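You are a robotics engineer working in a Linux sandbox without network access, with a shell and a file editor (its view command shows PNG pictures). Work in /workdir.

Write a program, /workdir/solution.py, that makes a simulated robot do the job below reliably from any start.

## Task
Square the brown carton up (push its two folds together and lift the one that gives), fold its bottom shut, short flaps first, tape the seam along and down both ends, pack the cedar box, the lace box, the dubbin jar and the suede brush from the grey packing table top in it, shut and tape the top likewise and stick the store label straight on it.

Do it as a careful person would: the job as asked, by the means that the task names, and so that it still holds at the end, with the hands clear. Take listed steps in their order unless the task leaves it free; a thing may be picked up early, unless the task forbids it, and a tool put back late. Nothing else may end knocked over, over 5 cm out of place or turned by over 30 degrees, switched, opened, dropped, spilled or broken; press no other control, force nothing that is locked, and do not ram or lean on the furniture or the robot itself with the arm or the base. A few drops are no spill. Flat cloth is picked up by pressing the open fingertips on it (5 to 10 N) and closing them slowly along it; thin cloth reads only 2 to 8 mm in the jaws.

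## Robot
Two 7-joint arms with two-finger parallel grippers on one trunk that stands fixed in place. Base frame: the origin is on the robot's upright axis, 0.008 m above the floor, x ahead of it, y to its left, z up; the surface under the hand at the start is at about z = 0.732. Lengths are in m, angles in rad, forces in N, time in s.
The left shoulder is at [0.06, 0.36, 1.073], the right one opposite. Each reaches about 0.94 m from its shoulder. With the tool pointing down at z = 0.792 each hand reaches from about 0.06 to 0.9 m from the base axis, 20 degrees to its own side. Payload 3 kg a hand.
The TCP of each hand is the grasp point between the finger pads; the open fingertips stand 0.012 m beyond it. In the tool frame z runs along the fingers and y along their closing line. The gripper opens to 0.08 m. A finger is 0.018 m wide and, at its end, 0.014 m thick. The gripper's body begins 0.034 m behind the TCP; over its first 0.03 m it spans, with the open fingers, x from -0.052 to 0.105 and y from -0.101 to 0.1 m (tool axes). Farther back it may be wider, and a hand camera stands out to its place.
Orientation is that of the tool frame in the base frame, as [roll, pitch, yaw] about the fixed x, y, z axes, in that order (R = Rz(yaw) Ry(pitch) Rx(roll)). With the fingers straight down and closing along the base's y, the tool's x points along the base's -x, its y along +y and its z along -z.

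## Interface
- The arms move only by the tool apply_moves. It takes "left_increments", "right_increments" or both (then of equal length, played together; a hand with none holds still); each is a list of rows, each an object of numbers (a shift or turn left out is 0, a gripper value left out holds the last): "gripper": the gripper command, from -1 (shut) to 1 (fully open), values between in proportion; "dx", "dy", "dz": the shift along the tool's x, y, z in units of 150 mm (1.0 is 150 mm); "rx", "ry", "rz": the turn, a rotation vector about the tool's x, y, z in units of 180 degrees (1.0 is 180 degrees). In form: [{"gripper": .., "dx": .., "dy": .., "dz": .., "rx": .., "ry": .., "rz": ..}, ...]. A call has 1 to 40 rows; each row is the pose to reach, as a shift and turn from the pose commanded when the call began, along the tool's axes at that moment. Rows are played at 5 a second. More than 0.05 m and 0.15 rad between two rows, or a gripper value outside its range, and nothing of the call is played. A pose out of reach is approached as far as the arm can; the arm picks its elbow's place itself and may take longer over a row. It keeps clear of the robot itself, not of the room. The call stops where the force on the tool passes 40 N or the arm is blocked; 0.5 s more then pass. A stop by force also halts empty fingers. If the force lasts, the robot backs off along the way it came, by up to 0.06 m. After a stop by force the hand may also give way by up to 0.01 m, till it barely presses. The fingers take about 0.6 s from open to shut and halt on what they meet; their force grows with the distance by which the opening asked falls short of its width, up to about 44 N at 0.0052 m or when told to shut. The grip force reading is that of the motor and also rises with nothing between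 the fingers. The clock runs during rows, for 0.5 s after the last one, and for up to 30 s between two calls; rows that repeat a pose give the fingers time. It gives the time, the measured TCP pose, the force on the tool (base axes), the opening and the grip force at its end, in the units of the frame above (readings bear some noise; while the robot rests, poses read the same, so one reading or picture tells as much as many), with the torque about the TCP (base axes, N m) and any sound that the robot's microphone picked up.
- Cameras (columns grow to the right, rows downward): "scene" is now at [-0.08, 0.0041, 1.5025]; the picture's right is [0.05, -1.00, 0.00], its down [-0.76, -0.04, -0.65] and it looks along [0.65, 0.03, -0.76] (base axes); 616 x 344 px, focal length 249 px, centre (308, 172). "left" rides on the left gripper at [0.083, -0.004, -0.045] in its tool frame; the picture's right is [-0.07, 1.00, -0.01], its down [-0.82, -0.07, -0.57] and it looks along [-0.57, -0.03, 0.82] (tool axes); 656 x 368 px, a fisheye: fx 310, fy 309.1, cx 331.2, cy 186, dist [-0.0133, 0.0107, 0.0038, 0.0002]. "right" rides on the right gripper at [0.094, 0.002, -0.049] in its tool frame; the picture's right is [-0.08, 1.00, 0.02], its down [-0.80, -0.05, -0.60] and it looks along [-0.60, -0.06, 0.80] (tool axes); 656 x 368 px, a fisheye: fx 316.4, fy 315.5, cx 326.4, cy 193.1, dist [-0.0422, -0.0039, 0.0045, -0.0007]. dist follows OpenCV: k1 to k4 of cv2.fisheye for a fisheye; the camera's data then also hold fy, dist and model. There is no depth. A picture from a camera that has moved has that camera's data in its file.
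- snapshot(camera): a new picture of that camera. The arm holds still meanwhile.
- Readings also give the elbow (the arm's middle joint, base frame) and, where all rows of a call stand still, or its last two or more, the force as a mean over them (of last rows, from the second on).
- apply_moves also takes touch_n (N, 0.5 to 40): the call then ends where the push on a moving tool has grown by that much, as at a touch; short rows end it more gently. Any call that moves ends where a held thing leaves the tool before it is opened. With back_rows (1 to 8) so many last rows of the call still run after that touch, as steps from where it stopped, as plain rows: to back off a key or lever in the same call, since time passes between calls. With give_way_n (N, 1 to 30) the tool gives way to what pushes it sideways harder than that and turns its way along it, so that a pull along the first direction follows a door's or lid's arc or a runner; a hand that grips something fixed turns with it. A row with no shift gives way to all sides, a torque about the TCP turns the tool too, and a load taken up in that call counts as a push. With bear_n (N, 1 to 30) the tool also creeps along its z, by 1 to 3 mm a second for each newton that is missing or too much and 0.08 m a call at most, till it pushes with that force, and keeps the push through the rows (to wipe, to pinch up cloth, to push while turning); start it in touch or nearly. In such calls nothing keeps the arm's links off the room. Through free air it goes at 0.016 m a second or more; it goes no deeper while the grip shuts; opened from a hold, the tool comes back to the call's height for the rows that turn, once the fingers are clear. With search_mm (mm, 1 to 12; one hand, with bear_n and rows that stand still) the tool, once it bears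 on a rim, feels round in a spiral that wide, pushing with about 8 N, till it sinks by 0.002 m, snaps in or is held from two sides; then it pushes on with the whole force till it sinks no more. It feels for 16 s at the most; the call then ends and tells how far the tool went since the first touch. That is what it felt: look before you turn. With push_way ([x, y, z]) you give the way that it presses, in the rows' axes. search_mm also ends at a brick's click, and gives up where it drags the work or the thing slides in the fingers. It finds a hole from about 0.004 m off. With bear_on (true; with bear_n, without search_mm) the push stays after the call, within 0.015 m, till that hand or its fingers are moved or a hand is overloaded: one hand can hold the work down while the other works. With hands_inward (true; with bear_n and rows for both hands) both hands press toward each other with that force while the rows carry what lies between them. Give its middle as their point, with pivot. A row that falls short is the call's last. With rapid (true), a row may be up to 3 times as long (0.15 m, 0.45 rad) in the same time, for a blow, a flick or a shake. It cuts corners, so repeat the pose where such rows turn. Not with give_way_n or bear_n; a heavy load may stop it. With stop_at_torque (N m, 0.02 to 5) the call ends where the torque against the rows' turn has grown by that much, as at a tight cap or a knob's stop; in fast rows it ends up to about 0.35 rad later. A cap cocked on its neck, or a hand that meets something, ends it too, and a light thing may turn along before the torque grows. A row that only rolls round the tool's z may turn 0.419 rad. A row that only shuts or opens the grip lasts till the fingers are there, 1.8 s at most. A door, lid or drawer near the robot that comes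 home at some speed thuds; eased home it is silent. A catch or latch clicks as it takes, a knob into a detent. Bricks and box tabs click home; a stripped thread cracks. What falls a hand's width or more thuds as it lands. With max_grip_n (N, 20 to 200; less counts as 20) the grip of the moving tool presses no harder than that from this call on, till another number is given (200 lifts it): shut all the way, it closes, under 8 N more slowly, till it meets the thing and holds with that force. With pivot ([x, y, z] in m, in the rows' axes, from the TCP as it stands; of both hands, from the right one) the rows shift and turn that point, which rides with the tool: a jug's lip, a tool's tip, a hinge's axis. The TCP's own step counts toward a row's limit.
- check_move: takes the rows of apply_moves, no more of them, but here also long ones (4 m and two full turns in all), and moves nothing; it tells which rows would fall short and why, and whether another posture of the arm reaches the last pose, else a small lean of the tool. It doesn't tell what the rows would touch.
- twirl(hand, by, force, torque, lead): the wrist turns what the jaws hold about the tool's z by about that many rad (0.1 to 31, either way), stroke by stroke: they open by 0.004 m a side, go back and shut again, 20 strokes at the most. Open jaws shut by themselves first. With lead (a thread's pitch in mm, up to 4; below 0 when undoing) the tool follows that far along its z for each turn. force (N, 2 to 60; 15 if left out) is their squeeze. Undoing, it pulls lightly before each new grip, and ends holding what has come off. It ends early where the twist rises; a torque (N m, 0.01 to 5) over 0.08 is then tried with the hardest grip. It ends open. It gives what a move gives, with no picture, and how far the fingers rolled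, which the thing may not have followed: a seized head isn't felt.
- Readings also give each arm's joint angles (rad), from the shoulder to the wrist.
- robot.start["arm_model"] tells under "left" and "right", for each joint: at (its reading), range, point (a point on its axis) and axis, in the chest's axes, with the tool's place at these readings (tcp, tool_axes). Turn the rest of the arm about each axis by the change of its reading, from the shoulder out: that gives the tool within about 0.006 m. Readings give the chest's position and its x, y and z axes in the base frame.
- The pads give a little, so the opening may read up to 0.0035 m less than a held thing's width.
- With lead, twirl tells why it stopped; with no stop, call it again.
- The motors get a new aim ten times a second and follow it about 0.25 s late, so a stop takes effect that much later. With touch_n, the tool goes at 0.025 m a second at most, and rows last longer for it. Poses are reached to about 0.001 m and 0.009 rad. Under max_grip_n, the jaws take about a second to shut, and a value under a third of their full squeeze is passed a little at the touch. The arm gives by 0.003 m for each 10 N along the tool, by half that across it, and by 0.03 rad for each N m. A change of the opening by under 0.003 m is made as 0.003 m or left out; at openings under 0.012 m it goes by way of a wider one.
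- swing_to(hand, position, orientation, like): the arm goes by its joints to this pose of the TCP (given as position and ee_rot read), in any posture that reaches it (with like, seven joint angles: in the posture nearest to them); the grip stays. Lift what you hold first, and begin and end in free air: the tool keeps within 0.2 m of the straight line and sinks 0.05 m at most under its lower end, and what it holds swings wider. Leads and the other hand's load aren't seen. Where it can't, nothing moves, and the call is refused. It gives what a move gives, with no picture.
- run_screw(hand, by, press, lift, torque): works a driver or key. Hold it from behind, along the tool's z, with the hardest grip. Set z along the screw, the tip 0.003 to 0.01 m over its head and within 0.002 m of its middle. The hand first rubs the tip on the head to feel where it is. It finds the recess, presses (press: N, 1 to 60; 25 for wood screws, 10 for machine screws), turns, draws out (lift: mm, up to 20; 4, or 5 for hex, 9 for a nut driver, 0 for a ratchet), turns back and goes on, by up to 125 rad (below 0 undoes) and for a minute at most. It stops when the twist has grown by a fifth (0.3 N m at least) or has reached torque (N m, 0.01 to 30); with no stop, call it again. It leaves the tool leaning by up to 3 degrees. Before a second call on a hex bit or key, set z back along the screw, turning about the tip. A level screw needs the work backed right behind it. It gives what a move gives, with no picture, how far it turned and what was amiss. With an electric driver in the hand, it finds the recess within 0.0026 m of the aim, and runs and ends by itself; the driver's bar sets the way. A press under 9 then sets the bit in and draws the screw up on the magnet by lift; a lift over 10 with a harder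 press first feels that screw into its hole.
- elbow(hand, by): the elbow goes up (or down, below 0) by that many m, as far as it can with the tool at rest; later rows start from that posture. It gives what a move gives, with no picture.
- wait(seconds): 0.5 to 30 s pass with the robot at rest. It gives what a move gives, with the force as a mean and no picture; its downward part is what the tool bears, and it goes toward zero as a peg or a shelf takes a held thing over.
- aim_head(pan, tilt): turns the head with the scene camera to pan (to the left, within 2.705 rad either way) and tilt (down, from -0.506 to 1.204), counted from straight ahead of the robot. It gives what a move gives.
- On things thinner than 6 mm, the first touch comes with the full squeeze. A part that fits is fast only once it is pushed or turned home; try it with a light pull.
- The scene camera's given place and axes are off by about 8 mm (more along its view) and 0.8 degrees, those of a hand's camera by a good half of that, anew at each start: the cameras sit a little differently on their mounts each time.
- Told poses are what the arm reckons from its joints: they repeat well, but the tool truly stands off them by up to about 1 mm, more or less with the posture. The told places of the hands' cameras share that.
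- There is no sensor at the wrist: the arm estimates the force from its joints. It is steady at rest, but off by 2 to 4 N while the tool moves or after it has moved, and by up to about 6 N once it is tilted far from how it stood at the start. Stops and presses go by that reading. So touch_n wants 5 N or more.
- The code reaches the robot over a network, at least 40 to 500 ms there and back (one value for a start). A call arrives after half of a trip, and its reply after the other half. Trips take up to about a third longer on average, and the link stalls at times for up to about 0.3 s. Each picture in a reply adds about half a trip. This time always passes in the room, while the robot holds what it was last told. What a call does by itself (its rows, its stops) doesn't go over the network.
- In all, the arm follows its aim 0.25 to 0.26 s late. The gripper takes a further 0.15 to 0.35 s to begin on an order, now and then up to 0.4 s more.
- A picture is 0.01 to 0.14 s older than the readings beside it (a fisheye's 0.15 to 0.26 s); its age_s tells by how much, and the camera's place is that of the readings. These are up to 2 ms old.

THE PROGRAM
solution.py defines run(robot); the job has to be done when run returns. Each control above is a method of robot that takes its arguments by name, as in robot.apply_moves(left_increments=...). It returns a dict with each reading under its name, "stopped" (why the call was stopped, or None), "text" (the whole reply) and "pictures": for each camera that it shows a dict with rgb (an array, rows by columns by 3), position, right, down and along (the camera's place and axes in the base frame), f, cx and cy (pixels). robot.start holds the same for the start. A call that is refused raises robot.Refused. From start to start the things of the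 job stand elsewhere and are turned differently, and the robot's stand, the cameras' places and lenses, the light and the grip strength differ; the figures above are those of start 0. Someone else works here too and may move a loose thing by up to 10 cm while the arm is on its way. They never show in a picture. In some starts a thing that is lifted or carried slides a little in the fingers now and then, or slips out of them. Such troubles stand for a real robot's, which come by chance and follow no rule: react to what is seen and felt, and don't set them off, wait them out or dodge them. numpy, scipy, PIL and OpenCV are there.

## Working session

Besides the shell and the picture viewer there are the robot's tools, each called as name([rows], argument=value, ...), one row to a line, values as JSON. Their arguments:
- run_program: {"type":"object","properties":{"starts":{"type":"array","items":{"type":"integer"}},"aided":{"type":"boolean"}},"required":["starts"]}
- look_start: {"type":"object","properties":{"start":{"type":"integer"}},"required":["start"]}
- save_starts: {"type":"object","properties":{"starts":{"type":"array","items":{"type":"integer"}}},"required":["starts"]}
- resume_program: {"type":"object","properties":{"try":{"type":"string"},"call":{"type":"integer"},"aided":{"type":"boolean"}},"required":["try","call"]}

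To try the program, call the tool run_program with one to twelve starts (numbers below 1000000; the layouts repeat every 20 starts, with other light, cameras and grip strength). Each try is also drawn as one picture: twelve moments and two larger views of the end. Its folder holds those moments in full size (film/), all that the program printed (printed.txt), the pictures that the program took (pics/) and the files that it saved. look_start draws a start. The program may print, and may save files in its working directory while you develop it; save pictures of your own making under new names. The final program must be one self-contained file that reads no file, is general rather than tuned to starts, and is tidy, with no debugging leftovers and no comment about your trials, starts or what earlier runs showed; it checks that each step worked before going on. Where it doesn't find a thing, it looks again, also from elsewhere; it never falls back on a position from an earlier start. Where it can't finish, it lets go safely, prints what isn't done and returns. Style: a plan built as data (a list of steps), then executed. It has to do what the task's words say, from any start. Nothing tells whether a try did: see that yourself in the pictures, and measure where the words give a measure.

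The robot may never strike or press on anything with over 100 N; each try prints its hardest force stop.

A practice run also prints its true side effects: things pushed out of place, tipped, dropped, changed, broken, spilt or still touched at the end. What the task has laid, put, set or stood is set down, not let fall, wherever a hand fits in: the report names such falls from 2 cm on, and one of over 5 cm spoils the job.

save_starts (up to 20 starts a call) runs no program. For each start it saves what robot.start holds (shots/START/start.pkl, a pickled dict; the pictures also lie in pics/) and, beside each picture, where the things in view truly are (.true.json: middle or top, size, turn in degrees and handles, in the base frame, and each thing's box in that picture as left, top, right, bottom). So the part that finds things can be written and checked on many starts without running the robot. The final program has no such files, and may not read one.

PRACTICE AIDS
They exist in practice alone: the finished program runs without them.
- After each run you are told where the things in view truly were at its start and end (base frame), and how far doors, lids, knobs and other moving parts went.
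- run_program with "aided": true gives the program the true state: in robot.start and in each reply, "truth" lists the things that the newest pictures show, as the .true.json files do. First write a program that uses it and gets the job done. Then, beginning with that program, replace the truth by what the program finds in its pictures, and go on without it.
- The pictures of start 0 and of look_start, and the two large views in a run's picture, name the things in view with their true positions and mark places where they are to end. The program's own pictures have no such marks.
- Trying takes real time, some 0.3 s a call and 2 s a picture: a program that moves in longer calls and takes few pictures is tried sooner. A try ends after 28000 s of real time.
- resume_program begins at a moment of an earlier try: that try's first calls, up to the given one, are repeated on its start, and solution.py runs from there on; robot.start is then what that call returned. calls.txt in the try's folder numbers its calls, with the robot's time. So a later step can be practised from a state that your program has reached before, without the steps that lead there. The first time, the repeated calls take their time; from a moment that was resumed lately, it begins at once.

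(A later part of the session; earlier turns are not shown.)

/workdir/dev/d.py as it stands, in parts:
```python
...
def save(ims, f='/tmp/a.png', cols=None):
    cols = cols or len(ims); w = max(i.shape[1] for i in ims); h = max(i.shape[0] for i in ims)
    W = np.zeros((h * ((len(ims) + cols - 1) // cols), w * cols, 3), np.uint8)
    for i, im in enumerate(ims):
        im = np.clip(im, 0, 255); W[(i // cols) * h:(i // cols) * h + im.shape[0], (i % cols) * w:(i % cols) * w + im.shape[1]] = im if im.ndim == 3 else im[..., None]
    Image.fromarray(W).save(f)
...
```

run_program(starts=[120,121,122,123,124,125,126,127], aided=true)

```text
start 120: the program ran to its end; ended at 1158 s after 583 calls; force stops 0; side effects: none; picture: runs/094_start120/film.png
truly, at the start (base frame, m): brown carton middle [0.487, 0.106, 0.734], turned -2.0 degrees; cedar box middle [0.541, 0.416, 0.75], turned -110.0 degrees; brown carton inside top [0.485, 0.061, 0.81], turned -2.0 degrees; lace box middle [0.725, 0.322, 0.745], turned -136.0 degrees; dubbin jar middle [0.53, 0.291, 0.754], turned -115.0 degrees; suede brush middle [0.417, 0.425, 0.748], turned 98.0 degrees; store label middle [0.503, -0.375, 0.807], turned -97.0 degrees; brown carton front bottom flap middle [0.483, 0.017, 0.734], turned to 0.0 degrees (shut 90.0, open 0.0); brown carton left bottom flap middle [0.448, 0.022, 0.74], turned to 0.0 degrees (shut 90.0, open 0.0); red tape gun middle [0.563, -0.223, 0.761], turned -9.0 degrees; brown carton back bottom flap middle [0.633, 0.011, 0.743], turned to 0.0 degrees (shut 90.0, open 0.0); brown carton left wall middle [0.451, 0.107, 0.74], turned to 2.0 degrees (shut 90.0, open 0.0); brown carton back wall middle [0.636, 0.099, 0.743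], turned to 178.0 degrees (shut 90.0, open 0.0); brown carton left top flap middle [0.455, 0.192, 0.74], turned to 0.0 degrees (shut 90.0, open 0.0); brown carton front top flap middle [0.49, 0.194, 0.734], turned to 0.0 degrees (shut 90.0, open 0.0); label feeder middle [0.541, -0.379, 0.769], turned -97.0 degrees
truly, at the end (base frame, m): brown carton middle [0.563, 0.002, 0.784], turned -175.0 degrees; store label middle [0.552, 0.04, 0.837], turned -84.0 degrees; label feeder middle [0.54, -0.379, 0.769], turned -97.0 degrees
truly, parts that move: brown carton front bottom flap turns from 90 (shut) to 0 (open) degrees: 0 at the start, -2.3 to 90.3 on the way, 90 at the end; brown carton left bottom flap turns from 90 (shut) to 0 (open) degrees: 0 at the start, 0 to 98.9 on the way, 89.7 at the end; brown carton back bottom flap turns from 90 (shut) to 0 (open) degrees: 0 at the start, -1.9 to 90.3 on the way, 90.1 at the end; brown carton left wall turns from 90 (shut) to 0 (open) degrees: 2 at the start, 2 to 126.9 on the way, 87.5 at the end; brown carton back wall turns from 90 (shut) to 0 (open) degrees: 178 at the start, 53.1 to 178 on the way, 92.5 at the end; brown carton left top flap turns from 90 (shut) to 0 (open) degrees: 0 at the start, 0 to 97.6 on the way, 90 at the end; brown carton front top flap turns from 90 (shut) to 0 (open) degrees: 0 at the start, -49.2 to 90.3 on the way, 90.3 at the end; brown carton right bottom flap turns from 90 (shut) to 0 (open) degrees: -0 at the start, -0.1 to 96.7 on the way, 89.8 at the end
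Trying to tape the bottom: the right hand is empty
The carton is packed, taped and labelled.

start 121: the program ran to its end; ended at 846 s after 439 calls; force stops 0; side effects: none; picture: runs/094_start121/film.png
truly, at the start (base frame, m): brown carton middle [0.515, 0.17, 0.734], turned -74.0 degrees; cedar box middle [0.598, 0.548, 0.75], turned 110.0 degrees; brown carton inside top [0.472, 0.157, 0.81], turned -74.0 degrees; lace box middle [0.615, 0.388, 0.745], turned 10.0 degrees; dubbin jar middle [0.738, 0.259, 0.754], turned 43.0 degrees; suede brush middle [0.496, 0.493, 0.748], turned -139.0 degrees; store label middle [0.676, -0.383, 0.807], turned -62.0 degrees; brown carton back wall middle [0.557, 0.025, 0.743], turned to 178.0 degrees (shut 90.0, open 0.0); brown carton back top flap middle [0.642, 0.05, 0.743], turned to 0.0 degrees (shut 90.0, open 0.0); brown carton back bottom flap middle [0.471, 0.001, 0.743], turned to 0.0 degrees (shut 90.0, open 0.0); brown carton front top flap middle [0.601, 0.194, 0.734], turned to 0.0 degrees (shut 90.0, open 0.0); brown carton front bottom flap middle [0.43, 0.145, 0.734], turned to 0.0 degrees (shut 90.0, open 0.0); brown carton left wall middle [0.506, 0.203, 0.74], turned to 2.0 degrees (shut 90.0, open 0.0); brown carton left top flap middle [0.587, 0.227, 0.74], turned to 0.0 degrees (shut 90.0, open 0.0); brown carton left bottom flap middle [0.424, 0.18, 0.74], turned to 0.0 degrees (shut 90.0, open 0.0); red tape gun middle [0.684, -0.185, 0.761], turned -5.0 degrees
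truly, at the end (base frame, m): brown carton middle [0.552, 0.003, 0.784], turned -174.0 degrees; store label middle [0.541, 0.036, 0.837], turned -82.0 degrees
truly, parts that move: brown carton back wall turns from 90 (shut) to 0 (open) degrees: 178 at the start, 52.8 to 178 on the way, 92.6 at the end; brown carton back top flap turns from 90 (shut) to 0 (open) degrees: 0 at the start, -49.8 to 90.3 on the way, 90.3 at the end; brown carton back bottom flap turns from 90 (shut) to 0 (open) degrees: 0 at the start, -1.9 to 90.3 on the way, 90.1 at the end; brown carton front top flap turns from 90 (shut) to 0 (open) degrees: 0 at the start, -49.6 to 90.3 on the way, 90.3 at the end; brown carton front bottom flap turns from 90 (shut) to 0 (open) degrees: 0 at the start, -2.4 to 90.3 on the way, 90 at the end; brown carton left wall turns from 90 (shut) to 0 (open) degrees: 2 at the start, 2 to 127.2 on the way, 87.4 at the end; brown carton left top flap turns from 90 (shut) to 0 (open) degrees: 0 at the start, 0 to 97.8 on the way, 90 at the end; brown carton left bottom flap turns from 90 (shut) to 0 (open) degrees: 0 at the start, 0 to 96.7 on the way, 89.7 at the end
The carton is packed, taped and labelled.

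start 122: the program ran to its end; ended at 896 s after 504 calls; force stops 0; side effects: none; picture: runs/094_start122/film.png
truly, at the start (base frame, m): cedar box middle [0.675, 0.282, 0.764], turned -102.0 degrees; brown carton inside top [0.442, 0.069, 0.824], turned -123.0 degrees; lace box middle [0.53, 0.223, 0.759], turned 180.0 degrees; dubbin jar middle [0.372, 0.351, 0.768], turned 45.0 degrees; suede brush middle [0.531, 0.36, 0.762], turned 37.0 degrees; store label middle [0.42, -0.533, 0.821], turned -97.0 degrees; leaflet middle [0.757, -0.115, 0.878], turned -107.0 degrees; brown carton back top flap middle [0.472, -0.129, 0.757], turned to 0.0 degrees (shut 90.0, open 0.0); brown carton front top flap middle [0.554, -0.004, 0.747], turned to 0.0 degrees (shut 90.0, open 0.0); brown carton left top flap middle [0.57, 0.028, 0.754], turned to 0.0 degrees (shut 90.0, open 0.0); brown carton left bottom flap middle [0.428, 0.121, 0.754], turned to 0.0 degrees (shut 90.0, open 0.0); brown carton left wall middle [0.499, 0.074, 0.754], turned to 2.0 degrees (shut 90.0, open 0.0); brown carton back wall middle [0.398, -0.081, 0.757], turned to 178.0 degrees (shut 90.0, open 0.0); brown carton front bottom flap middle [0.405, 0.093, 0.747], turned to 0.0 degrees (shut 90.0, open 0.0); red tape gun middle [0.412, -0.326, 0.775], turned -23.0 degrees; brown carton back bottom flap middle [0.323, -0.032, 0.757], turned to 0.0 degrees (shut 90.0, open 0.0)
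truly, at the end (base frame, m): brown carton middle [0.491, 0.024, 0.798], turned -179.0 degrees; store label middle [0.482, 0.062, 0.851], turned -88.0 degrees; label feeder middle [0.457, -0.537, 0.783], turned -97.0 degrees; red tape gun middle [0.414, -0.328, 0.775], turned -22.0 degrees
truly, parts that move: brown carton back top flap turns from 90 (shut) to 0 (open) degrees: 0 at the start, -49.4 to 90.3 on the way, 90.3 at the end; brown carton front top flap turns from 90 (shut) to 0 (open) degrees: 0 at the start, -48.5 to 90.3 on the way, 90.3 at the end; brown carton left top flap turns from 90 (shut) to 0 (open) degrees: 0 at the start, 0 to 97.2 on the way, 90 at the end; brown carton left bottom flap turns from 90 (shut) to 0 (open) degrees: 0 at the start, 0 to 99.9 on the way, 89.7 at the end; brown carton left wall turns from 90 (shut) to 0 (open) degrees: 2 at the start, 2 to 127 on the way, 87.5 at the end; brown carton back wall turns from 90 (shut) to 0 (open) degrees: 178 at the start, 53 to 178 on the way, 92.5 at the end; brown carton front bottom flap turns from 90 (shut) to 0 (open) degrees: 0 at the start, -2.3 to 90.3 on the way, 90 at the end; brown carton back bottom flap turns from 90 (shut) to 0 (open) degrees: 0 at the start, -1.7 to 90.3 on the way, 90.1 at the end
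Trying to make room on the table: the left hand is empty
The carton is packed, taped and labelled.

start 123: the program ran to its end; ended at 894 s after 478 calls; force stops 0; side effects: none; picture: runs/094_start123/film.png
truly, at the start (base frame, m): cedar box middle [0.641, 0.515, 0.763], turned -10.0 degrees; brown carton inside top [0.641, 0.315, 0.823], turned -173.0 degrees; lace box middle [0.527, 0.458, 0.758], turned -99.0 degrees; dubbin jar middle [0.558, 0.667, 0.767], turned 76.0 degrees; suede brush middle [0.43, 0.589, 0.761], turned -93.0 degrees; store label middle [0.671, -0.254, 0.82], turned -76.0 degrees; red tape gun middle [0.643, -0.103, 0.774], turned 24.0 degrees; brown carton back top flap middle [0.508, 0.164, 0.756], turned to 0.0 degrees (shut 90.0, open 0.0); brown carton right top flap middle [0.473, 0.164, 0.749], turned to -0.0 degrees (shut 90.0, open 0.0); brown carton front top flap middle [0.657, 0.182, 0.747], turned to 0.0 degrees (shut 90.0, open 0.0); brown carton left top flap middle [0.691, 0.19, 0.753], turned to 0.0 degrees (shut 90.0, open 0.0); brown carton back bottom flap middle [0.487, 0.34, 0.756], turned to 0.0 degrees (shut 90.0, open 0.0); brown carton right bottom flap middle [0.453, 0.332, 0.749], turned to -0.0 degrees (shut 90.0, open 0.0); label feeder middle [0.708, -0.245, 0.782], turned -76.0 degrees; brown carton back wall middle [0.498, 0.252, 0.756], turned to 178.0 degrees (shut 90.0, open 0.0); brown carton right wall middle [0.463, 0.248, 0.749], turned to 2.0 degrees (shut 90.0, open 0.0)
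truly, at the end (base frame, m): brown carton middle [0.518, 0.103, 0.797], turned -177.0 degrees; store label middle [0.511, 0.141, 0.85], turned -87.0 degrees; brown carton back top flap middle [0.506, 0.218, 0.848], turned to 90.3 degrees (shut 90.0, open 0.0); brown carton right top flap middle [0.438, 0.177, 0.844], turned to 90.0 degrees (shut 90.0, open 0.0); brown carton back wall middle [0.505, 0.256, 0.797], turned to 92.6 degrees (shut 90.0, open 0.0)
truly, parts that move: brown carton back top flap turns from 90 (shut) to 0 (open) degrees: 0 at the start, -49.3 to 90.3 on the way, 90.3 at the end; brown carton right top flap turns from 90 (shut) to 0 (open) degrees: -0 at the start, -0.1 to 97.1 on the way, 90 at the end; brown carton front top flap turns from 90 (shut) to 0 (open) degrees: 0 at the start, -48.8 to 90.3 on the way, 90.3 at the end; brown carton left top flap turns from 90 (shut) to 0 (open) degrees: 0 at the start, 0 to 97.5 on the way, 90 at the end; brown carton back bottom flap turns from 90 (shut) to 0 (open) degrees: 0 at the start, -1.9 to 90.3 on the way, 90 at the end; brown carton right bottom flap turns from 90 (shut) to 0 (open) degrees: -0 at the start, -0.1 to 96.6 on the way, 89.7 at the end; brown carton back wall turns from 90 (shut) to 0 (open) degrees: 178 at the start, 53 to 178 on the way, 92.6 at the end; brown carton right wall turns from 90 (shut) to 0 (open) degrees: 2 at the start, 2 to 127 on the way, 87.4 at the end
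The carton is packed, taped and labelled.

start 124: the program ran to its end; ended at 875 s after 482 calls; force stops 0; side effects: none; picture: runs/094_start124/film.png
truly, at the start (base frame, m): brown carton middle [0.541, 0.052, 0.745], turned -94.0 degrees; cedar box middle [0.622, 0.439, 0.762], turned -30.0 degrees; brown carton inside top [0.496, 0.055, 0.822], turned -94.0 degrees; lace box middle [0.639, 0.25, 0.757], turned 108.0 degrees; dubbin jar middle [0.483, 0.305, 0.766], turned 76.0 degrees; suede brush middle [0.473, 0.403, 0.76], turned 45.0 degrees; store label middle [0.486, -0.475, 0.819], turned -104.0 degrees; brown carton back bottom flap middle [0.441, -0.091, 0.755], turned to 0.0 degrees (shut 90.0, open 0.0); brown carton back wall middle [0.529, -0.098, 0.755], turned to 178.0 degrees (shut 90.0, open 0.0); brown carton back top flap middle [0.618, -0.105, 0.755], turned to 0.0 degrees (shut 90.0, open 0.0); brown carton front bottom flap middle [0.452, 0.059, 0.745], turned to 0.0 degrees (shut 90.0, open 0.0); brown carton left bottom flap middle [0.459, 0.093, 0.752], turned to 0.0 degrees (shut 90.0, open 0.0); brown carton left wall middle [0.544, 0.087, 0.752], turned to 2.0 degrees (shut 90.0, open 0.0); brown carton front top flap middle [0.629, 0.045, 0.745], turned to 0.0 degrees (shut 90.0, open 0.0); brown carton left top flap middle [0.628, 0.08, 0.752], turned to 0.0 degrees (shut 90.0, open 0.0); red tape gun middle [0.549, -0.292, 0.773], turned 2.0 degrees
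truly, at the end (base frame, m): brown carton middle [0.562, -0.035, 0.796], turned 178.0 degrees; store label middle [0.556, 0.004, 0.849], turned -91.0 degrees; label feeder middle [0.523, -0.484, 0.781], turned -104.0 degrees
truly, parts that move: brown carton back bottom flap turns from 90 (shut) to 0 (open) degrees: 0 at the start, -1.8 to 90.3 on the way, 90.1 at the end; brown carton back wall turns from 90 (shut) to 0 (open) degrees: 178 at the start, 53.1 to 178 on the way, 92.5 at the end; brown carton back top flap turns from 90 (shut) to 0 (open) degrees: 0 at the start, -49.4 to 90.3 on the way, 90.3 at the end; brown carton front bottom flap turns from 90 (shut) to 0 (open) degrees: 0 at the start, -2.5 to 90.3 on the way, 90 at the end; brown carton left bottom flap turns from 90 (shut) to 0 (open) degrees: 0 at the start, 0 to 98.1 on the way, 89.7 at the end; brown carton left wall turns from 90 (shut) to 0 (open) degrees: 2 at the start, 2 to 126.9 on the way, 87.5 at the end; brown carton front top flap turns from 90 (shut) to 0 (open) degrees: 0 at the start, -48.2 to 90.3 on the way, 90.3 at the end; brown carton left top flap turns from 90 (shut) to 0 (open) degrees: 0 at the start, 0 to 97.3 on the way, 90 at the end
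Trying to make room on the table: the left hand is empty
The carton is packed, taped and labelled.

start 125: the program ran to its end; ended at 906 s after 494 calls; force stops 2, the hardest at 53 N; side effects: none; picture: runs/094_start125/film.png
truly, at the start (base frame, m): brown carton middle [0.548, -0.058, 0.749], turned -100.0 degrees; cedar box middle [0.643, 0.218, 0.766], turned -43.0 degrees; brown carton inside top [0.504, -0.051, 0.826], turned -100.0 degrees; lace box middle [0.763, 0.099, 0.761], turned 171.0 degrees; dubbin jar middle [0.72, -0.095, 0.77], turned 149.0 degrees; suede brush middle [0.448, 0.3, 0.764], turned 90.0 degrees; store label middle [0.446, -0.568, 0.823], turned -100.0 degrees; red tape gun middle [0.501, -0.417, 0.777], turned 13.0 degrees; brown carton back wall middle [0.522, -0.206, 0.758], turned to 178.0 degrees (shut 90.0, open 0.0); brown carton back bottom flap middle [0.435, -0.191, 0.758], turned to 0.0 degrees (shut 90.0, open 0.0); brown carton back top flap middle [0.61, -0.221, 0.758], turned to 0.0 degrees (shut 90.0, open 0.0); brown carton left top flap middle [0.637, -0.038, 0.756], turned to 0.0 degrees (shut 90.0, open 0.0); brown carton left wall middle [0.553, -0.023, 0.756], turned to 2.0 degrees (shut 90.0, open 0.0); label feeder middle [0.483, -0.575, 0.785], turned -100.0 degrees; brown carton left bottom flap middle [0.47, -0.009, 0.756], turned to 0.0 degrees (shut 90.0, open 0.0); brown carton front top flap middle [0.635, -0.073, 0.749], turned to 0.0 degrees (shut 90.0, open 0.0)
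truly, at the end (base frame, m): brown carton middle [0.556, 0.004, 0.8], turned -178.0 degrees; cedar box middle [0.556, 0.083, 0.769], turned -89.0 degrees; lace box middle [0.494, 0.078, 0.8], turned 91.0 degrees; dubbin jar middle [0.679, 0.225, 0.77], turned 145.0 degrees; store label middle [0.446, -0.568, 0.823], turned -100.0 degrees; label feeder middle [0.483, -0.575, 0.785], turned -100.0 degrees; red tape gun middle [0.5, -0.418, 0.777], turned 13.0 degrees; brown carton back top flap middle [0.544, 0.186, 0.875], turned to -49.9 degrees (shut 90.0, open 0.0)
truly, parts that move: brown carton back wall turns from 90 (shut) to 0 (open) degrees: 178 at the start, 52.2 to 178 on the way, 92.5 at the end; brown carton back bottom flap turns from 90 (shut) to 0 (open) degrees: 0 at the start, -2 to 90.3 on the way, 90.2 at the end; brown carton back top flap turns from 90 (shut) to 0 (open) degrees: 0 at the start, -49.9 to 4.7 on the way, -49.9 at the end; brown carton left top flap turns from 90 (shut) to 0 (open) degrees: 0 at the start, 0 to 0 on the way, 0 at the end; brown carton left wall turns from 90 (shut) to 0 (open) degrees: 2 at the start, 2 to 127.8 on the way, 87.5 at the end; brown carton left bottom flap turns from 90 (shut) to 0 (open) degrees: 0 at the start, 0 to 98.7 on the way, 89.9 at the end; brown carton front top flap turns from 90 (shut) to 0 (open) degrees: 0 at the start, -49.8 to 7.5 on the way, -49.7 at the end; brown carton right bottom flap turns from 90 (shut) to 0 (open) degrees: -0 at the start, -0 to 96.2 on the way, 89.9 at the end
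Trying to make room on the table: the left hand is empty
Trying to fold the long bottom flaps: stopped in row 16 (left hand): the force on the tool passed its limit at 53 N (the readings are from after the stop) (hand on the other arm); the commanded pose is now the measured one
Trying to pack the dubbin jar: the left hand is empty
Trying to pack the dubbin jar: the hand has no room at the dubbin jar
Trying to pack the dubbin jar: the hand has no room at the dubbin jar
Trying to pack the dubbin jar: the hand has no room at the dubbin jar
Trying to pack the dubbin jar: the hand has no room at the dubbin jar
Trying to pack the dubbin jar: the hand has no room at the dubbin jar
Not done: pack the dubbin jar; fold the short top flaps; fold the long top flaps; tape the top; lay the label on; press the label down; take the hands away

start 126: the program ran to its end; ended at 934 s after 465 calls; force stops 0; side effects: none; picture: runs/094_start126/film.png
truly, at the start (base frame, m): brown carton middle [0.548, 0.187, 0.738], turned -57.0 degrees; cedar box middle [0.695, 0.505, 0.754], turned 167.0 degrees; brown carton inside top [0.511, 0.163, 0.815], turned -57.0 degrees; lace box middle [0.595, 0.401, 0.749], turned -108.0 degrees; dubbin jar middle [0.546, 0.496, 0.758], turned -147.0 degrees; suede brush middle [0.726, 0.332, 0.752], turned -126.0 degrees; store label middle [0.635, -0.396, 0.811], turned -46.0 degrees; brown carton back bottom flap middle [0.556, 0.013, 0.747], turned to 0.1 degrees (shut 90.0, open 0.0); red tape gun middle [0.695, -0.15, 0.765], turned -33.0 degrees; brown carton back wall middle [0.63, 0.062, 0.747], turned to 178.0 degrees (shut 90.0, open 0.0); brown carton left wall middle [0.529, 0.217, 0.745], turned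 to 2.0 degrees (shut 90.0, open 0.0); brown carton left bottom flap middle [0.458, 0.17, 0.745], turned to 0.0 degrees (shut 90.0, open 0.0); brown carton back top flap middle [0.704, 0.111, 0.747], turned to 0.0 degrees (shut 90.0, open 0.0); brown carton left top flap middle [0.6, 0.263, 0.745], turned to 0.0 degrees (shut 90.0, open 0.0); brown carton front bottom flap middle [0.474, 0.139, 0.738], turned to 0.0 degrees (shut 90.0, open 0.0); brown carton front top flap middle [0.622, 0.236, 0.738], turned to 0.0 degrees (shut 90.0, open 0.0)
truly, at the end (base frame, m): brown carton middle [0.564, 0.043, 0.788], turned -174.0 degrees; store label middle [0.504, 0.073, 0.841], turned -82.0 degrees
truly, parts that move: brown carton back bottom flap turns from 90 (shut) to 0 (open) degrees: 0.1 at the start, -2 to 90.3 on the way, 90 at the end; brown carton back wall turns from 90 (shut) to 0 (open) degrees: 178 at the start, 52.9 to 178 on the way, 92.5 at the end; brown carton left wall turns from 90 (shut) to 0 (open) degrees: 2 at the start, 2 to 127.1 on the way, 87.5 at the end; brown carton left bottom flap turns from 90 (shut) to 0 (open) degrees: 0 at the start, 0 to 98.8 on the way, 89.7 at the end; brown carton back top flap turns from 90 (shut) to 0 (open) degrees: 0 at the start, -59.7 to 90.3 on the way, 90.2 at the end; brown carton left top flap turns from 90 (shut) to 0 (open) degrees: 0 at the start, 0 to 97.3 on the way, 90 at the end; brown carton front bottom flap turns from 90 (shut) to 0 (open) degrees: 0 at the start, -2.4 to 90.3 on the way, 90 at the end; brown carton front top flap turns from 90 (shut) to 0 (open) degrees: 0 at the start, -48.9 to 90.3 on the way, 90.3 at the end
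The carton is packed, taped and labelled.

start 127: the program ran to its end; ended at 881 s after 497 calls; force stops 0; side effects: none; picture: runs/094_start127/film.png
truly, at the start (base frame, m): cedar box middle [0.618, 0.253, 0.754], turned -11.0 degrees; brown carton inside top [0.577, 0.088, 0.815], turned -108.0 degrees; lace box middle [0.812, 0.264, 0.749], turned 60.0 degrees; dubbin jar middle [0.523, 0.325, 0.758], turned -73.0 degrees; suede brush middle [0.61, 0.429, 0.752], turned 66.0 degrees; store label middle [0.693, -0.465, 0.811], turned -92.0 degrees; brown carton back wall middle [0.572, -0.069, 0.747], turned to 178.0 degrees (shut 90.0, open 0.0); brown carton back bottom flap middle [0.488, -0.041, 0.747], turned to 0.0 degrees (shut 90.0, open 0.0); brown carton back top flap middle [0.657, -0.096, 0.747], turned to 0.0 degrees (shut 90.0, open 0.0); brown carton left bottom flap middle [0.549, 0.134, 0.744], turned to 0.0 degrees (shut 90.0, open 0.0); brown carton front bottom flap middle [0.535, 0.101, 0.738], turned to 0.0 degrees (shut 90.0, open 0.0); red tape gun middle [0.63, -0.315, 0.765], turned 35.0 degrees; brown carton left wall middle [0.63, 0.107, 0.744], turned to 2.0 degrees (shut 90.0, open 0.0); brown carton front top flap middle [0.703, 0.046, 0.738], turned to 0.0 degrees (shut 90.0, open 0.0); brown carton left top flap middle [0.711, 0.081, 0.744], turned to 0.0 degrees (shut 90.0, open 0.0)
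truly, at the end (base frame, m): brown carton middle [0.593, -0.041, 0.789], turned -177.0 degrees; store label middle [0.584, -0.003, 0.841], turned -85.0 degrees
truly, parts that move: brown carton back wall turns from 90 (shut) to 0 (open) degrees: 178 at the start, 52.4 to 178 on the way, 92.5 at the end; brown carton back bottom flap turns from 90 (shut) to 0 (open) degrees: 0 at the start, -1.9 to 90.3 on the way, 90.1 at the end; brown carton back top flap turns from 90 (shut) to 0 (open) degrees: 0 at the start, -48.9 to 90.3 on the way, 90.3 at the end; brown carton left bottom flap turns from 90 (shut) to 0 (open) degrees: 0 at the start, 0 to 98.5 on the way, 89.7 at the end; brown carton front bottom flap turns from 90 (shut) to 0 (open) degrees: 0 at the start, -2.5 to 90.3 on the way, 90 at the end; brown carton left wall turns from 90 (shut) to 0 (open) degrees: 2 at the start, 2 to 127.6 on the way, 87.5 at the end; brown carton front top flap turns from 90 (shut) to 0 (open) degrees: 0 at the start, -49.7 to 90.3 on the way, 90.3 at the end; brown carton left top flap turns from 90 (shut) to 0 (open) degrees: 0 at the start, 0 to 97.9 on the way, 90 at the end
The carton is packed, taped and labelled.
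```

```bash
cd /workdir && grep -n -B14 -A3 '^FAIL' runs/094_start125/log.txt | cut -c1-210 | sed -n 19,75p
```

```text
--
174-  #188 t331 L1561 l [0.549 0.305 1.078] F[ 2  0 -1] w79.9 r* [0.554 0.004 1.049] F[ 0 -1 -2] w30.2 
175-  #189 t334 L1562 l* [0.55  0.31  1.078] F[ 2 -1 -1] w79.9 r* [ 0.55  -0.15   1.077] F[-1  1  1] w79.9 
176-CARTON on flaps [0.551 0.08 ] 2.4 87.6 [-1 58 -1 58] agr 0.81 | true [0.551 0.08  0.874] yaw 3.0 tilt 90 bw=93 lbf=59 lw=87 rbf=58 rw=87
177-STEP 7 fold the long bottom flaps @192
178-  #193 t336 L1581 l* [0.551 0.309 1.078] F[ 2 -1  0] w79.9 r* [ 0.551 -0.15   1.079] F[-1  0  1] w79.9 
179-CARTON on flaps [0.551 0.08 ] 2.4 87.9 [-1 57 -1 59] agr 0.81 0.64 | true [0.551 0.08  0.874] yaw 3.0 tilt 90 bw=93 lbf=59 lw=87 rbf=58 rw=87
180-  #197 t339 L1588 l* [0.549 0.119 0.986] F[1 1 2] w79.9 r* [ 0.584 -0.022  1.025] F[ 0  1 -1] w79.9 
181-  #198 t341 L1590 l* [0.55  0.119 0.927] F[2 1 4] w79.9 r [ 0.585 -0.022  1.025] F[ 0  0 -2] w79.9 
182-  #199 t344 L1591 l [0.55  0.119 0.927] F[2 0 4] w79.9 r* [0.583 0.045 0.984] F[0 1 6] w79.9 
183-  #200 t347 L1592 l* [0.546 0.2   1.056] F[ 1  0 -1] w79.9 r [0.583 0.045 0.983] F[0 0 4] w79.9 
184-  #201 t350 L1593 l [0.546 0.199 1.056] F[1 0 0] w79.9 r* [0.582 0.056 0.941] F[1 2 5] w79.9 
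185-  #202 t352 L1594 l [0.546 0.199 1.056] F[1 0 0] w79.9 r* [0.582 0.057 0.94 ] F[-1  2 13] w79.9 
186-  #203 t354 L1595 l* [0.546 0.182 1.025] F[ 3 -1  1] w79.9 r [0.582 0.056 0.94 ] F[-1  2 15] w79.9 
187-  #204 t359 L1596 l* [0.553 0.107 0.964] F[2 2 5] w79.9 r [0.584 0.055 0.94 ] F[-2 -2  3] w79.9 stopped in row 16 (left hand): the force on the tool passed its limit at 53 N (the readings are from after the
188:FAIL Blocked('stopped in row 16 (left hand): the force on the tool passed its limit at 53 N (the readings are from after the stop) (hand on the other arm); the commanded pose is now the measured one') [2113
189-  #208 t361 L0 l* [0.551 0.126 0.996] F[ 3 -1  0] w79.9 r [0.583 0.057 0.94 ] F[0 1 2] w79.9 
190-  #209 t362 L0 l [0.552 0.126 0.996] F[ 3 -1 -1] w79.9 r* [0.583 0.048 0.978] F[-1  2  0] w79.9 
191-  #210 t364 L0 l* [0.552 0.124 1.096] F[ 3 -2 -1] w79.9 r [0.583 0.048 0.978] F[0 2 0] w79.9 
--
406-  #417 t754 L1394 l* [0.798 0.353 0.835] F[ 0  2 -2] w79.6 r [ 0.379 -0.471  1.148] F[ 0  0 -1] w79.9 
407-FIND dubbin jar [ 0.797  0.354 -5.153] [0.91 0.68] [ 1. -0.]
408-  #419 t756 L1395 l* [0.798 0.354 0.82 ] F[1 2 0] w75.6 r [ 0.379 -0.471  1.148] F[ 0  0 -1] w79.9 
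409-  #420 t758 L1396 l* [0.799 0.353 0.784] F[0 2 0] w75.6 r [ 0.379 -0.471  1.148] F[-1  0 -1] w79.9 
410-  #421 t761 L1397 l* [0.799 0.353 0.784] F[0 2 0] w51.8 r [ 0.379 -0.471  1.148] F[ 0  0 -1] w79.9 
411-  #422 t763 L1845 l* [0.797 0.353 1.038] F[0 1 0] w51.8 r [ 0.379 -0.471  1.148] F[-1  1  0] w79.9 
412-  #423 t766 L1848 l [0.797 0.353 1.038] F[ 1  1 -2] w51.8 r* [ 0.548 -0.149  1.077] F[ 1  1 -1] w79.9 
413-CARTON upright [0.55  0.081] 1.8 92.6 [-52   1 -50  -1] agr 0.96 | true [0.55  0.081 0.8  ] yaw -178.0 tilt 90 btf=-50 bw=92 ftf=-50 lw=88 rbf=90 rw=88
414-  #426 t769 L1853 l* [0.648 0.189 1.013] F[0 1 0] w32.8 r [ 0.548 -0.149  1.077] F[ 1  0 -2] w79.9 stopped in row 7 (left hand): the held thing left the tool; the commanded pose is now the measured one hear
415-  #427 t770 L1891 l* [0.648 0.189 1.037] F[0 2 0] w8.3 r [ 0.548 -0.149  1.077] F[ 1  0 -1] w79.9 
416-  #428 t773 L1892 l* [0.379 0.469 1.151] F[1 0 0] w79.9 r* [ 0.379 -0.471  1.149] F[1 0 0] w79.9 
417-FIND dubbin jar none
418-  #432 t777 L1892 l* [0.58  0.369 1.151] F[ 1  0 -1] w79.9 r* [ 0.579 -0.371  1.149] F[0 0 0] w79.9 
419-FIND dubbin jar [ 0.71  -0.758 -7.144] [0.36 0.46] [  31. -983.]
420:FAIL Slipped('the left hand is empty') [2113, 1889, 1853, 350, 337, 398]
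421-  #439 t780 L0 l* [0.58  0.369 1.19 ] F[2 0 0] w79.9 r [ 0.579 -0.371  1.149] F[1 0 0] w79.9 
422-  #440 t781 L0 l [0.58  0.369 1.19 ] F[2 0 0] w79.9 r* [ 0.579 -0.371  1.189] F[0 0 1] w79.9 
423-  #441 t783 L0 l* [0.38  0.469 1.151] F[1 2 0] w79.9 r [ 0.579 -0.371  1.189] F[1 0 0] w79.9 
424-  #442 t784 L0 l [0.38 0.47 1.15] F[1 1 0] w79.9 r [ 0.579 -0.371  1.189] F[1 0 0] w79.9 
425-  #443 t786 L0 l [0.38 0.47 1.15] F[2 1 0] w79.9 r* [ 0.379 -0.471  1.149] F[ 0  1 -2] w79.9 
426-  #444 t787 L0 l [0.38 0.47 1.15] F[1 0 1] w79.9 r [ 0.38 -0.47  1.15] F[ 0  1 -2] w79.9 
427-STEP 14 pack the dubbin jar @444
428-  #445 t803 L1414 l [0.38 0.47 1.15] F[1 0 1] w79.9 r* [ 0.38  -0.47   1.151] F[ 0  2 -2] w79.9 
429:FAIL Trouble('the hand has no room at the dubbin jar') [2113, 1887, 1415, 1394, 1312, 1411, 65]
430-  #449 t805 L0 l* [0.38 0.47 1.19] F[ 1  1 -2] w79.9 r [ 0.38  -0.47   1.151] F[ 0  2 -2] w79.9 
431-  #450 t806 L0 l [0.38 0.47 1.19] F[ 1  1 -2] w79.9 r* [ 0.38 -0.47  1.19] F[ 1 -1  0] w79.9 
432-  #451 t807 L0 l* [0.38  0.47  1.151] F[ 1 -1  0] w79.9 r [ 0.38 -0.47  1.19] F[ 1 -1  0] w79.9 
433-  #452 t808 L0 l [0.38 0.47 1.15] F[ 1 -1 -1] w79.9 r [ 0.38 -0.47  1.19] F[ 1 -1  0] w79.9 
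434-  #453 t809 L0 l [0.38 0.47 1.15] F[1 1 0] w79.9 r* [ 0.38 -0.47  1.15] F[0 0 0] w79.9 
435-  #454 t810 L0 l [0.38 0.47 1.15] F[1 1 0] w79.9 r [ 0.38 -0.47  1.15] F[0 0 0] w79.9 
436-STEP 14 pack the dubbin jar @454
437-  #455 t827 L1414 l [0.38 0.47 1.15] F[1 1 0] w79.9 r* [ 0.38 -0.47  1.15] F[0 0 0] w79.9 
438:FAIL Trouble('the hand has no room at the dubbin jar') [2113, 1887, 1415, 1394, 1312, 1411, 65]
439-  #459 t829 L0 l* [0.38 0.47 1.19] F[1 0 1] w79.9 r [ 0.38 -0.47  1.15] F[0 0 0] w79.9 
440-  #460 t830 L0 l [0.38 0.47 1.19] F[1 0 1] w79.9 r* [ 0.38 -0.47  1.19] F[ 0  1 -2] w79.9 
441-  #461 t831 L0 l* [0.38 0.47 1.15] F[1 0 0] w79.9 r [ 0.38 -0.47  1.19] F[ 0  0 -2] w79.9 
442-  #462 t832 L0 l [0.38 0.47 1.15] F[ 1  0 -1] w79.9 r [ 0.38 -0.47  1.19] F[ 0  1 -2] w79.9 
```

View /workdir/runs/094_start125/film.png

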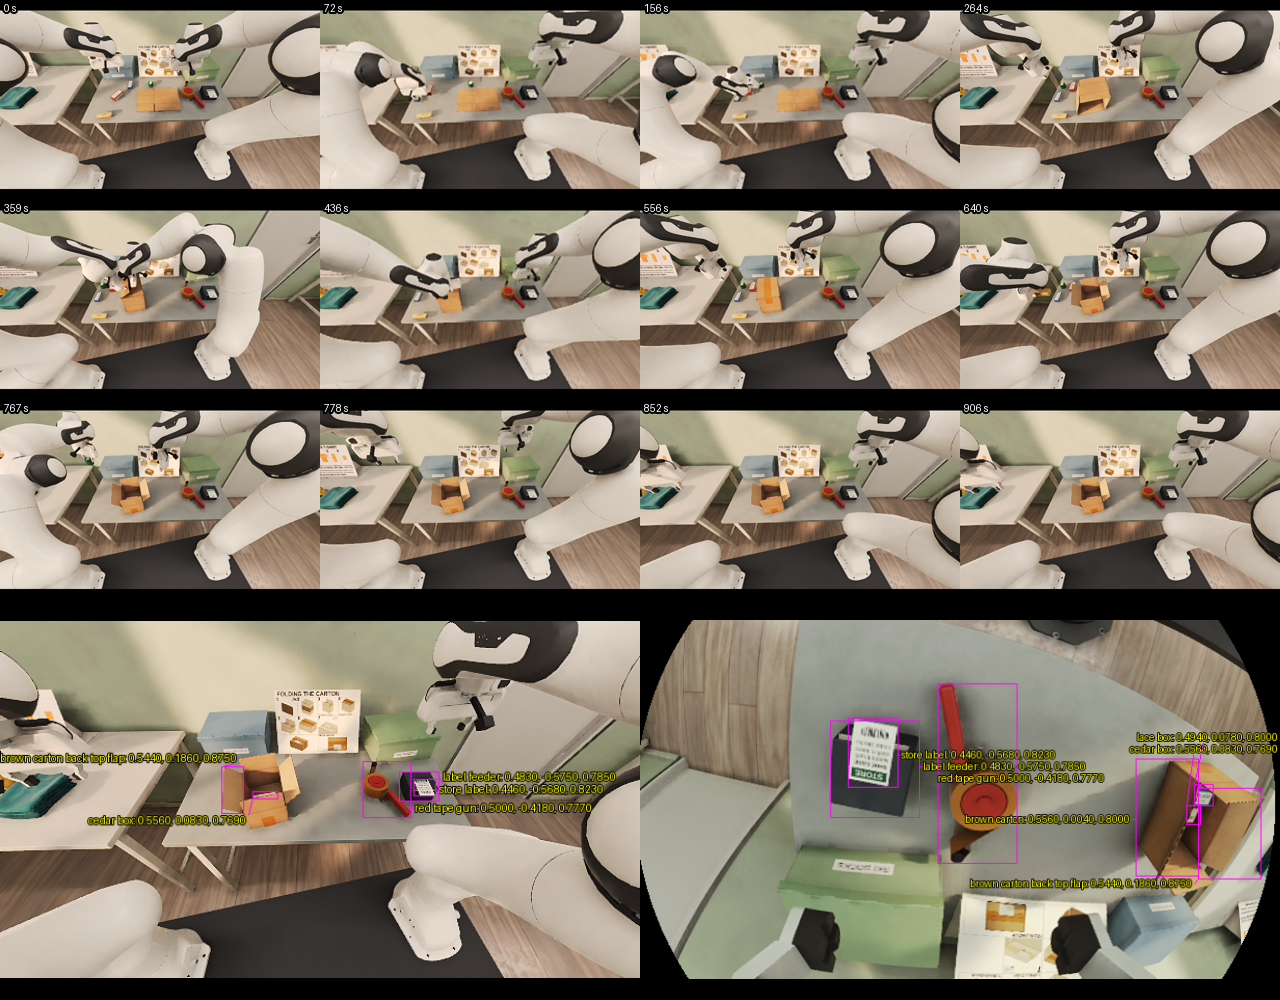

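```bash
cd /workdir && sed -n 1,10p src/30_poses.py; sed -n 57,116p src/30_poses.py; sed -n 163,198p src/30_poses.py; python3 dev/q1.py 094_start125 200 204; python3 dev/q1.py 094_start125 228 232; grep -n -A45 '^def search' src/40_camera.py
```

```text
# ---------------------------------------------------------------- where the hands go

TIP = 0.011      # from the TCP to the fingertips


def fingertip(point, R, width, edge=0, side=0.0):
    """The pose that puts the fingertips on a point: edge 1 is their camera side, -1 the other."""
    return Pose(point - R @ [0.009 * edge, side, TIP], R, width)


def on_flap(crease, inward, angle, radius, off):
    """A point off the outer face of a flap that is folded inward by that angle."""
    return crease + radius * (sin(angle) * inward + cos(angle) * Z) + off * (sin(angle) * Z - cos(angle) * inward)


def on_bottom_short_flaps(rim, angle, off=0.0, up=0.0):
    """Both hands on the short flaps of the carton that stands crosswise, leaning out past its upright long flaps."""
    return tuple(Pose(on_flap(rim(end * LONG / 2, -0.008, up - BOARD), -end * rim.e, angle, 0.042, 0.0175 + off),
                      leaning(-end * rim.e, 42, -rim.s), 0) for end in (-1, 1))


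def on_top_short_flaps(rim, angle, off=0.0, up=0.0):
    """The left hand on the far short flap and the right on the near one, equally far from the creases."""
    poses = []
    for end, tilt in ((1, 10), (-1, 40)):
        inward = -end * rim.e
        R = leaning(inward, tilt, end * rim.s)
        bulk = 0.014 * abs((cos(angle) * inward - sin(angle) * Z) @ R[:, 1])
        radius = np.interp(angle, [0, 30, 80], [0.068 - 0.014 * sin(tilt), 0.066 - 0.014 * sin(tilt + 30), 0.043])
        poses.append(fingertip(on_flap(rim(end * LONG / 2, 0, up - BOARD), inward, angle, radius, bulk + off), R, 0))
    return tuple(poses)


def holding_short_flaps(rim, up):
    return Pose(rim(0, 0.04, up + 0.002), pointing(-Z, rim.s), JAW_LIMIT)


def on_long_flap(rim, hand, angle, up=0.0, by_edge=False):
    """A hand on the long flap on its side. The right one ends nearly upright, to hold the carton.

    An empty carton would slide from a plain push, so there the sloping fingertips press on the flap's edge.
    """
    inward = -SIDE[hand] * rim.s
    e, last_tilt = {'left': (0.0, 33), 'right': (0.03, 13)}[hand]
    tilt = np.interp(angle, [-25, 0, 57, 90] if by_edge else [-20, 20, 57, 90], [33 * by_edge, 33, 33, last_tilt])
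    R = leaning(inward, tilt, -inward)
    off = BOARD + 0.018 * sin(max(0, angle + tilt - 90))
    if by_edge:
        radius, off = np.interp(angle, [0, 12, 35, 55, 90], [0.083, 0.079, 0.077, 0.072, 0.06]), off * ramp(angle, 0, 40)
    else:
        radius = np.interp(angle, [-25, -10, 50, 90], [FLAP, 0.066, 0.066, 0.055])
    point = on_flap(rim(e, SIDE[hand] * SHORT / 2, up), inward, angle, radius, off)
    return fingertip(point + R[:, 2] * TIP * ramp(angle, -10, -25), R, JAW_LIMIT, edge=-1)


def holding_long_flaps(face, up, width):
    return fingertip(face(-0.07, 0, up), leaning(face.e, 10, -face.e), width, edge=1)


def pressing(face, e, s, up, width=0, tilt=10):
    """The left fingertips on the carton's upper face."""
    return fingertip(face(e, s, up), leaning(-face.s, tilt, face.s), width, edge=1)


def spreading(rim, angle, radius=0.062):
    """Both hands inside the long flaps, which are bent outward by that angle."""
    return tuple(Pose(on_flap(rim(0, side * SHORT / 2), side * rim.s, angle, radius, 0.017),
                      leaning(-side * rim.s, 18 - 10 * ramp(angle, 0, 45), side * rim.s), 0) for side in (1, -1))


def reaching_in(place, roll, tilt, e, s, up, width=None):
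    """The left hand in the open carton, with its palm lengthwise between the short walls."""
    R = rot(place.s, -roll) @ rot(place.e, tilt) @ pointing(-Z, place.s)
    return Pose(place(e + 0.074 * (R[:, 2] @ place.e), s, up), R, width)


def gripping(name, place, turn, lean=None):
    """The left hand round one of the goods, with its camera turned by that angle from the thing's length."""
    (_, width, height), (off_middle, depth, packing_lean), _ = GOODS[name]
    along = place.shifted(turn=turn)
    return Pose(along(off_middle, 0, height - depth), leaning(along.e, packing_lean if lean is None else lean, along.e),
                width + 0.024)


def dragging(name, place, turn):
    return fingertip(place(z=corners_of(KINDS[name].solids)[:, 2].max()), upright(place.yaw + turn), 0)


def peeling(label, side, slant, out, up, width):
    """The right hand at a front corner of the label, with its lower pad that far outside it and above the feeder.

    The fingers come from that side, or slant from there toward the front.
    """
    toward = -side * label.s * cos(slant) - label.e * sin(slant)
    R = leaning(toward, 57, side * np.cross(Z, toward))
    pad = label(0.0355 + 0.003 * sin(slant), side * 0.026, FEEDER_HEIGHT + up) - out * toward
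    return Pose(pad + R[:, 1] * np.sign(R[2, 1]) * width / 2, R, width)


def laying_label(spot, side, slant, up, width, back=0.0, dip=3):
    """The right hand that holds the label by that corner, level over a spot."""
    toward = spot.s * cos(slant) + side * spot.e * sin(slant)
    return Pose(spot(-side * 0.0355, -LABEL_WIDTH / 2, up + width / 2) - back * toward,
                rot(spot.s, dip * side) @ pointing(toward, side * np.cross(Z, toward)), width)


200 [0.55 0.2  1.06] [  8  -5  10 127   1  58 -70] | [0.58 0.04 0.98] [ 19  20  16 112  39  38 -89]
201 [0.55 0.2  1.06] [  8  -5  10 127   1  58 -70] | [0.58 0.06 0.94] [ 32  25   5 105  13  42 -65]
202 [0.55 0.2  1.06] [  8  -5  10 127   1  58 -70] | [0.58 0.06 0.94] [ 32  26   5 105  13  42 -65]
203 [0.55 0.18 1.03] [  10   -4    2  134   44   50 -105] | [0.58 0.06 0.94] [ 32  26   5 105  13  42 -65]
204 [0.55 0.11 0.96] [-44  14  67 134  36  31 -97] | [0.58 0.06 0.94] [ 33  26   5 105  11  43 -64]
228 [0.56 0.14 1.  ] [ -54    3   71  132   43   44 -101] | [0.59 0.   1.  ] [ 16  16  14 114  40  42 -91]
229 [0.56 0.16 1.04] [ -57   -9   69  130   51   56 -106] | [ 0.59 -0.02  1.04] [ 14  12  13 114  38  47 -90]
230 [0.56 0.3  1.08] [ -64  -19   63  126   30   66 -106] | [ 0.56 -0.16  1.08] [ 12  -4   8 123  12  57 -77]
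99:def search(views, marks, around, reach, turns, cell, allowed=None):
100-    """The place within reach (e, s) of another that best shows the marks (tint, weight, points), and its score."""
101-    pad = int(max(np.linalg.norm(points[:, :2], axis=1).max() for _, _, points in marks) / cell) + 1
102-    e, s = (np.arange(-int(r / cell) - pad, int(r / cell) + pad + 1) * cell for r in reach)
103-    maps = {key: tint_at(views, key[0], around.world(lattice(e, s, key[1]))).astype(np.float32)
104-            for key in {(tint, points[0, 2]) for tint, _, points in marks}}
105-    rows, columns = len(e) - 2 * pad, len(s) - 2 * pad
106-    barred = 0 if allowed is None else np.where(allowed(around.world(lattice(e[pad:-pad], s[pad:-pad]))), 0, 10)
107-    best = (None, -np.inf)
108-    for turn in turns:
109-        score = np.zeros((rows, columns), np.float32)
110-        for tint, weight, points in marks:
111-            for i, j, _ in np.rint(points @ rot(Z, turn).T / cell).astype(int) + pad:
112-                score += weight / len(points) * maps[tint, points[0, 2]][i:i + rows, j:j + columns]
113-        score = cv2.GaussianBlur(score, (0, 0), 0.6) - barred
114-        i, j = np.unravel_index(score.argmax(), score.shape)
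115-        if score[i, j] > best[1]:
116-            best = (around.shifted(e[i + pad], s[j + pad], turn=turn), float(score[i, j]))
117-    return best
118-
119-
120-def outline(view, solids, points, tangents):
121-    """Which edge points lie on the solids' outline in that view, and the outward normals in the picture."""
122-    eye = view.position
123-    pixel = unit(np.cross(tangents, points - eye)) * np.linalg.norm(points - eye, axis=1)[:, None] / view.focal[0]
124-    covered = np.isfinite(first_hit(solids, eye, points + np.reshape([-2.5, -0.2, 0.2, 2.5], (4, 1, 1)) * pixel))
125-    outward = (covered[0] & ~covered[2] & ~covered[3]) * 1.0 - (covered[3] & ~covered[1] & ~covered[0])
126-    pixels = view.pixels(points)
127-    chosen = np.flatnonzero((outward != 0) & view.shows(pixels, 4))
128-    if view.tool is not None:
129-        chosen = chosen[first_hit([view.tool.world(finger) for finger in fingers(view.tool.width, 0.003)], eye, points[chosen]) > 1]
130-    return chosen, unit(view.pixels(points + outward[:, None] * pixel) - pixels)[chosen]
131-
132-
133-def nearest_edges(image, pixels, normals, span):
134-    """How many pixels outward of each point the image falls off most sharply, and whether it does at all."""
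135-    offsets = np.arange(-round(span) - 1.5, round(span) + 1.6, 0.5)
136-    lines = pixels[:, None] + offsets[:, None] * normals[:, None]
137-    profile = sum(sample(image, lines + shift * (normals[:, None, ::-1] * [1, -1])) for shift in (-1.2, 0, 1.2)) / 3
138-    fall, offsets = profile[:, :-4] - profile[:, 4:], offsets[2:-2]
139-    peaks = (fall[:, 1:-1] >= fall[:, :-2]) & (fall[:, 1:-1] > fall[:, 2:])
140-    best = (peaks * fall[:, 1:-1] * np.exp(-0.5 * (offsets[1:-1] / span) ** 2)).argmax(1) + 1
141-    before, peak, after = (fall[np.arange(len(best)), best + k] for k in (-1, 0, 1))
142-    shift = np.clip((after - before) / np.maximum(2 * peak - before - after, 1e-6), -1, 1) / 4
143-    return offsets[best] + shift, peak > max(0.025, 0.25 * np.percentile(peak, 75))
144-
```

```bash
cd /workdir && ls runs/094_start125/film; python3 -c "
from PIL import Image
import glob
f=glob.glob('runs/094_start125/film/*359s.png')[0]
im=Image.open(f); print(im.size); im.crop((130,20,430,220)).resize((1200,800),Image.LANCZOS).save('/tmp/a.png')"
```

```text
00_0s.png
01_72s.png
02_156s.png
03_264s.png
04_359s.png
05_436s.png
06_556s.png
07_640s.png
08_767s.png
09_778s.png
10_852s.png
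11_906s.png
(640, 400)
```

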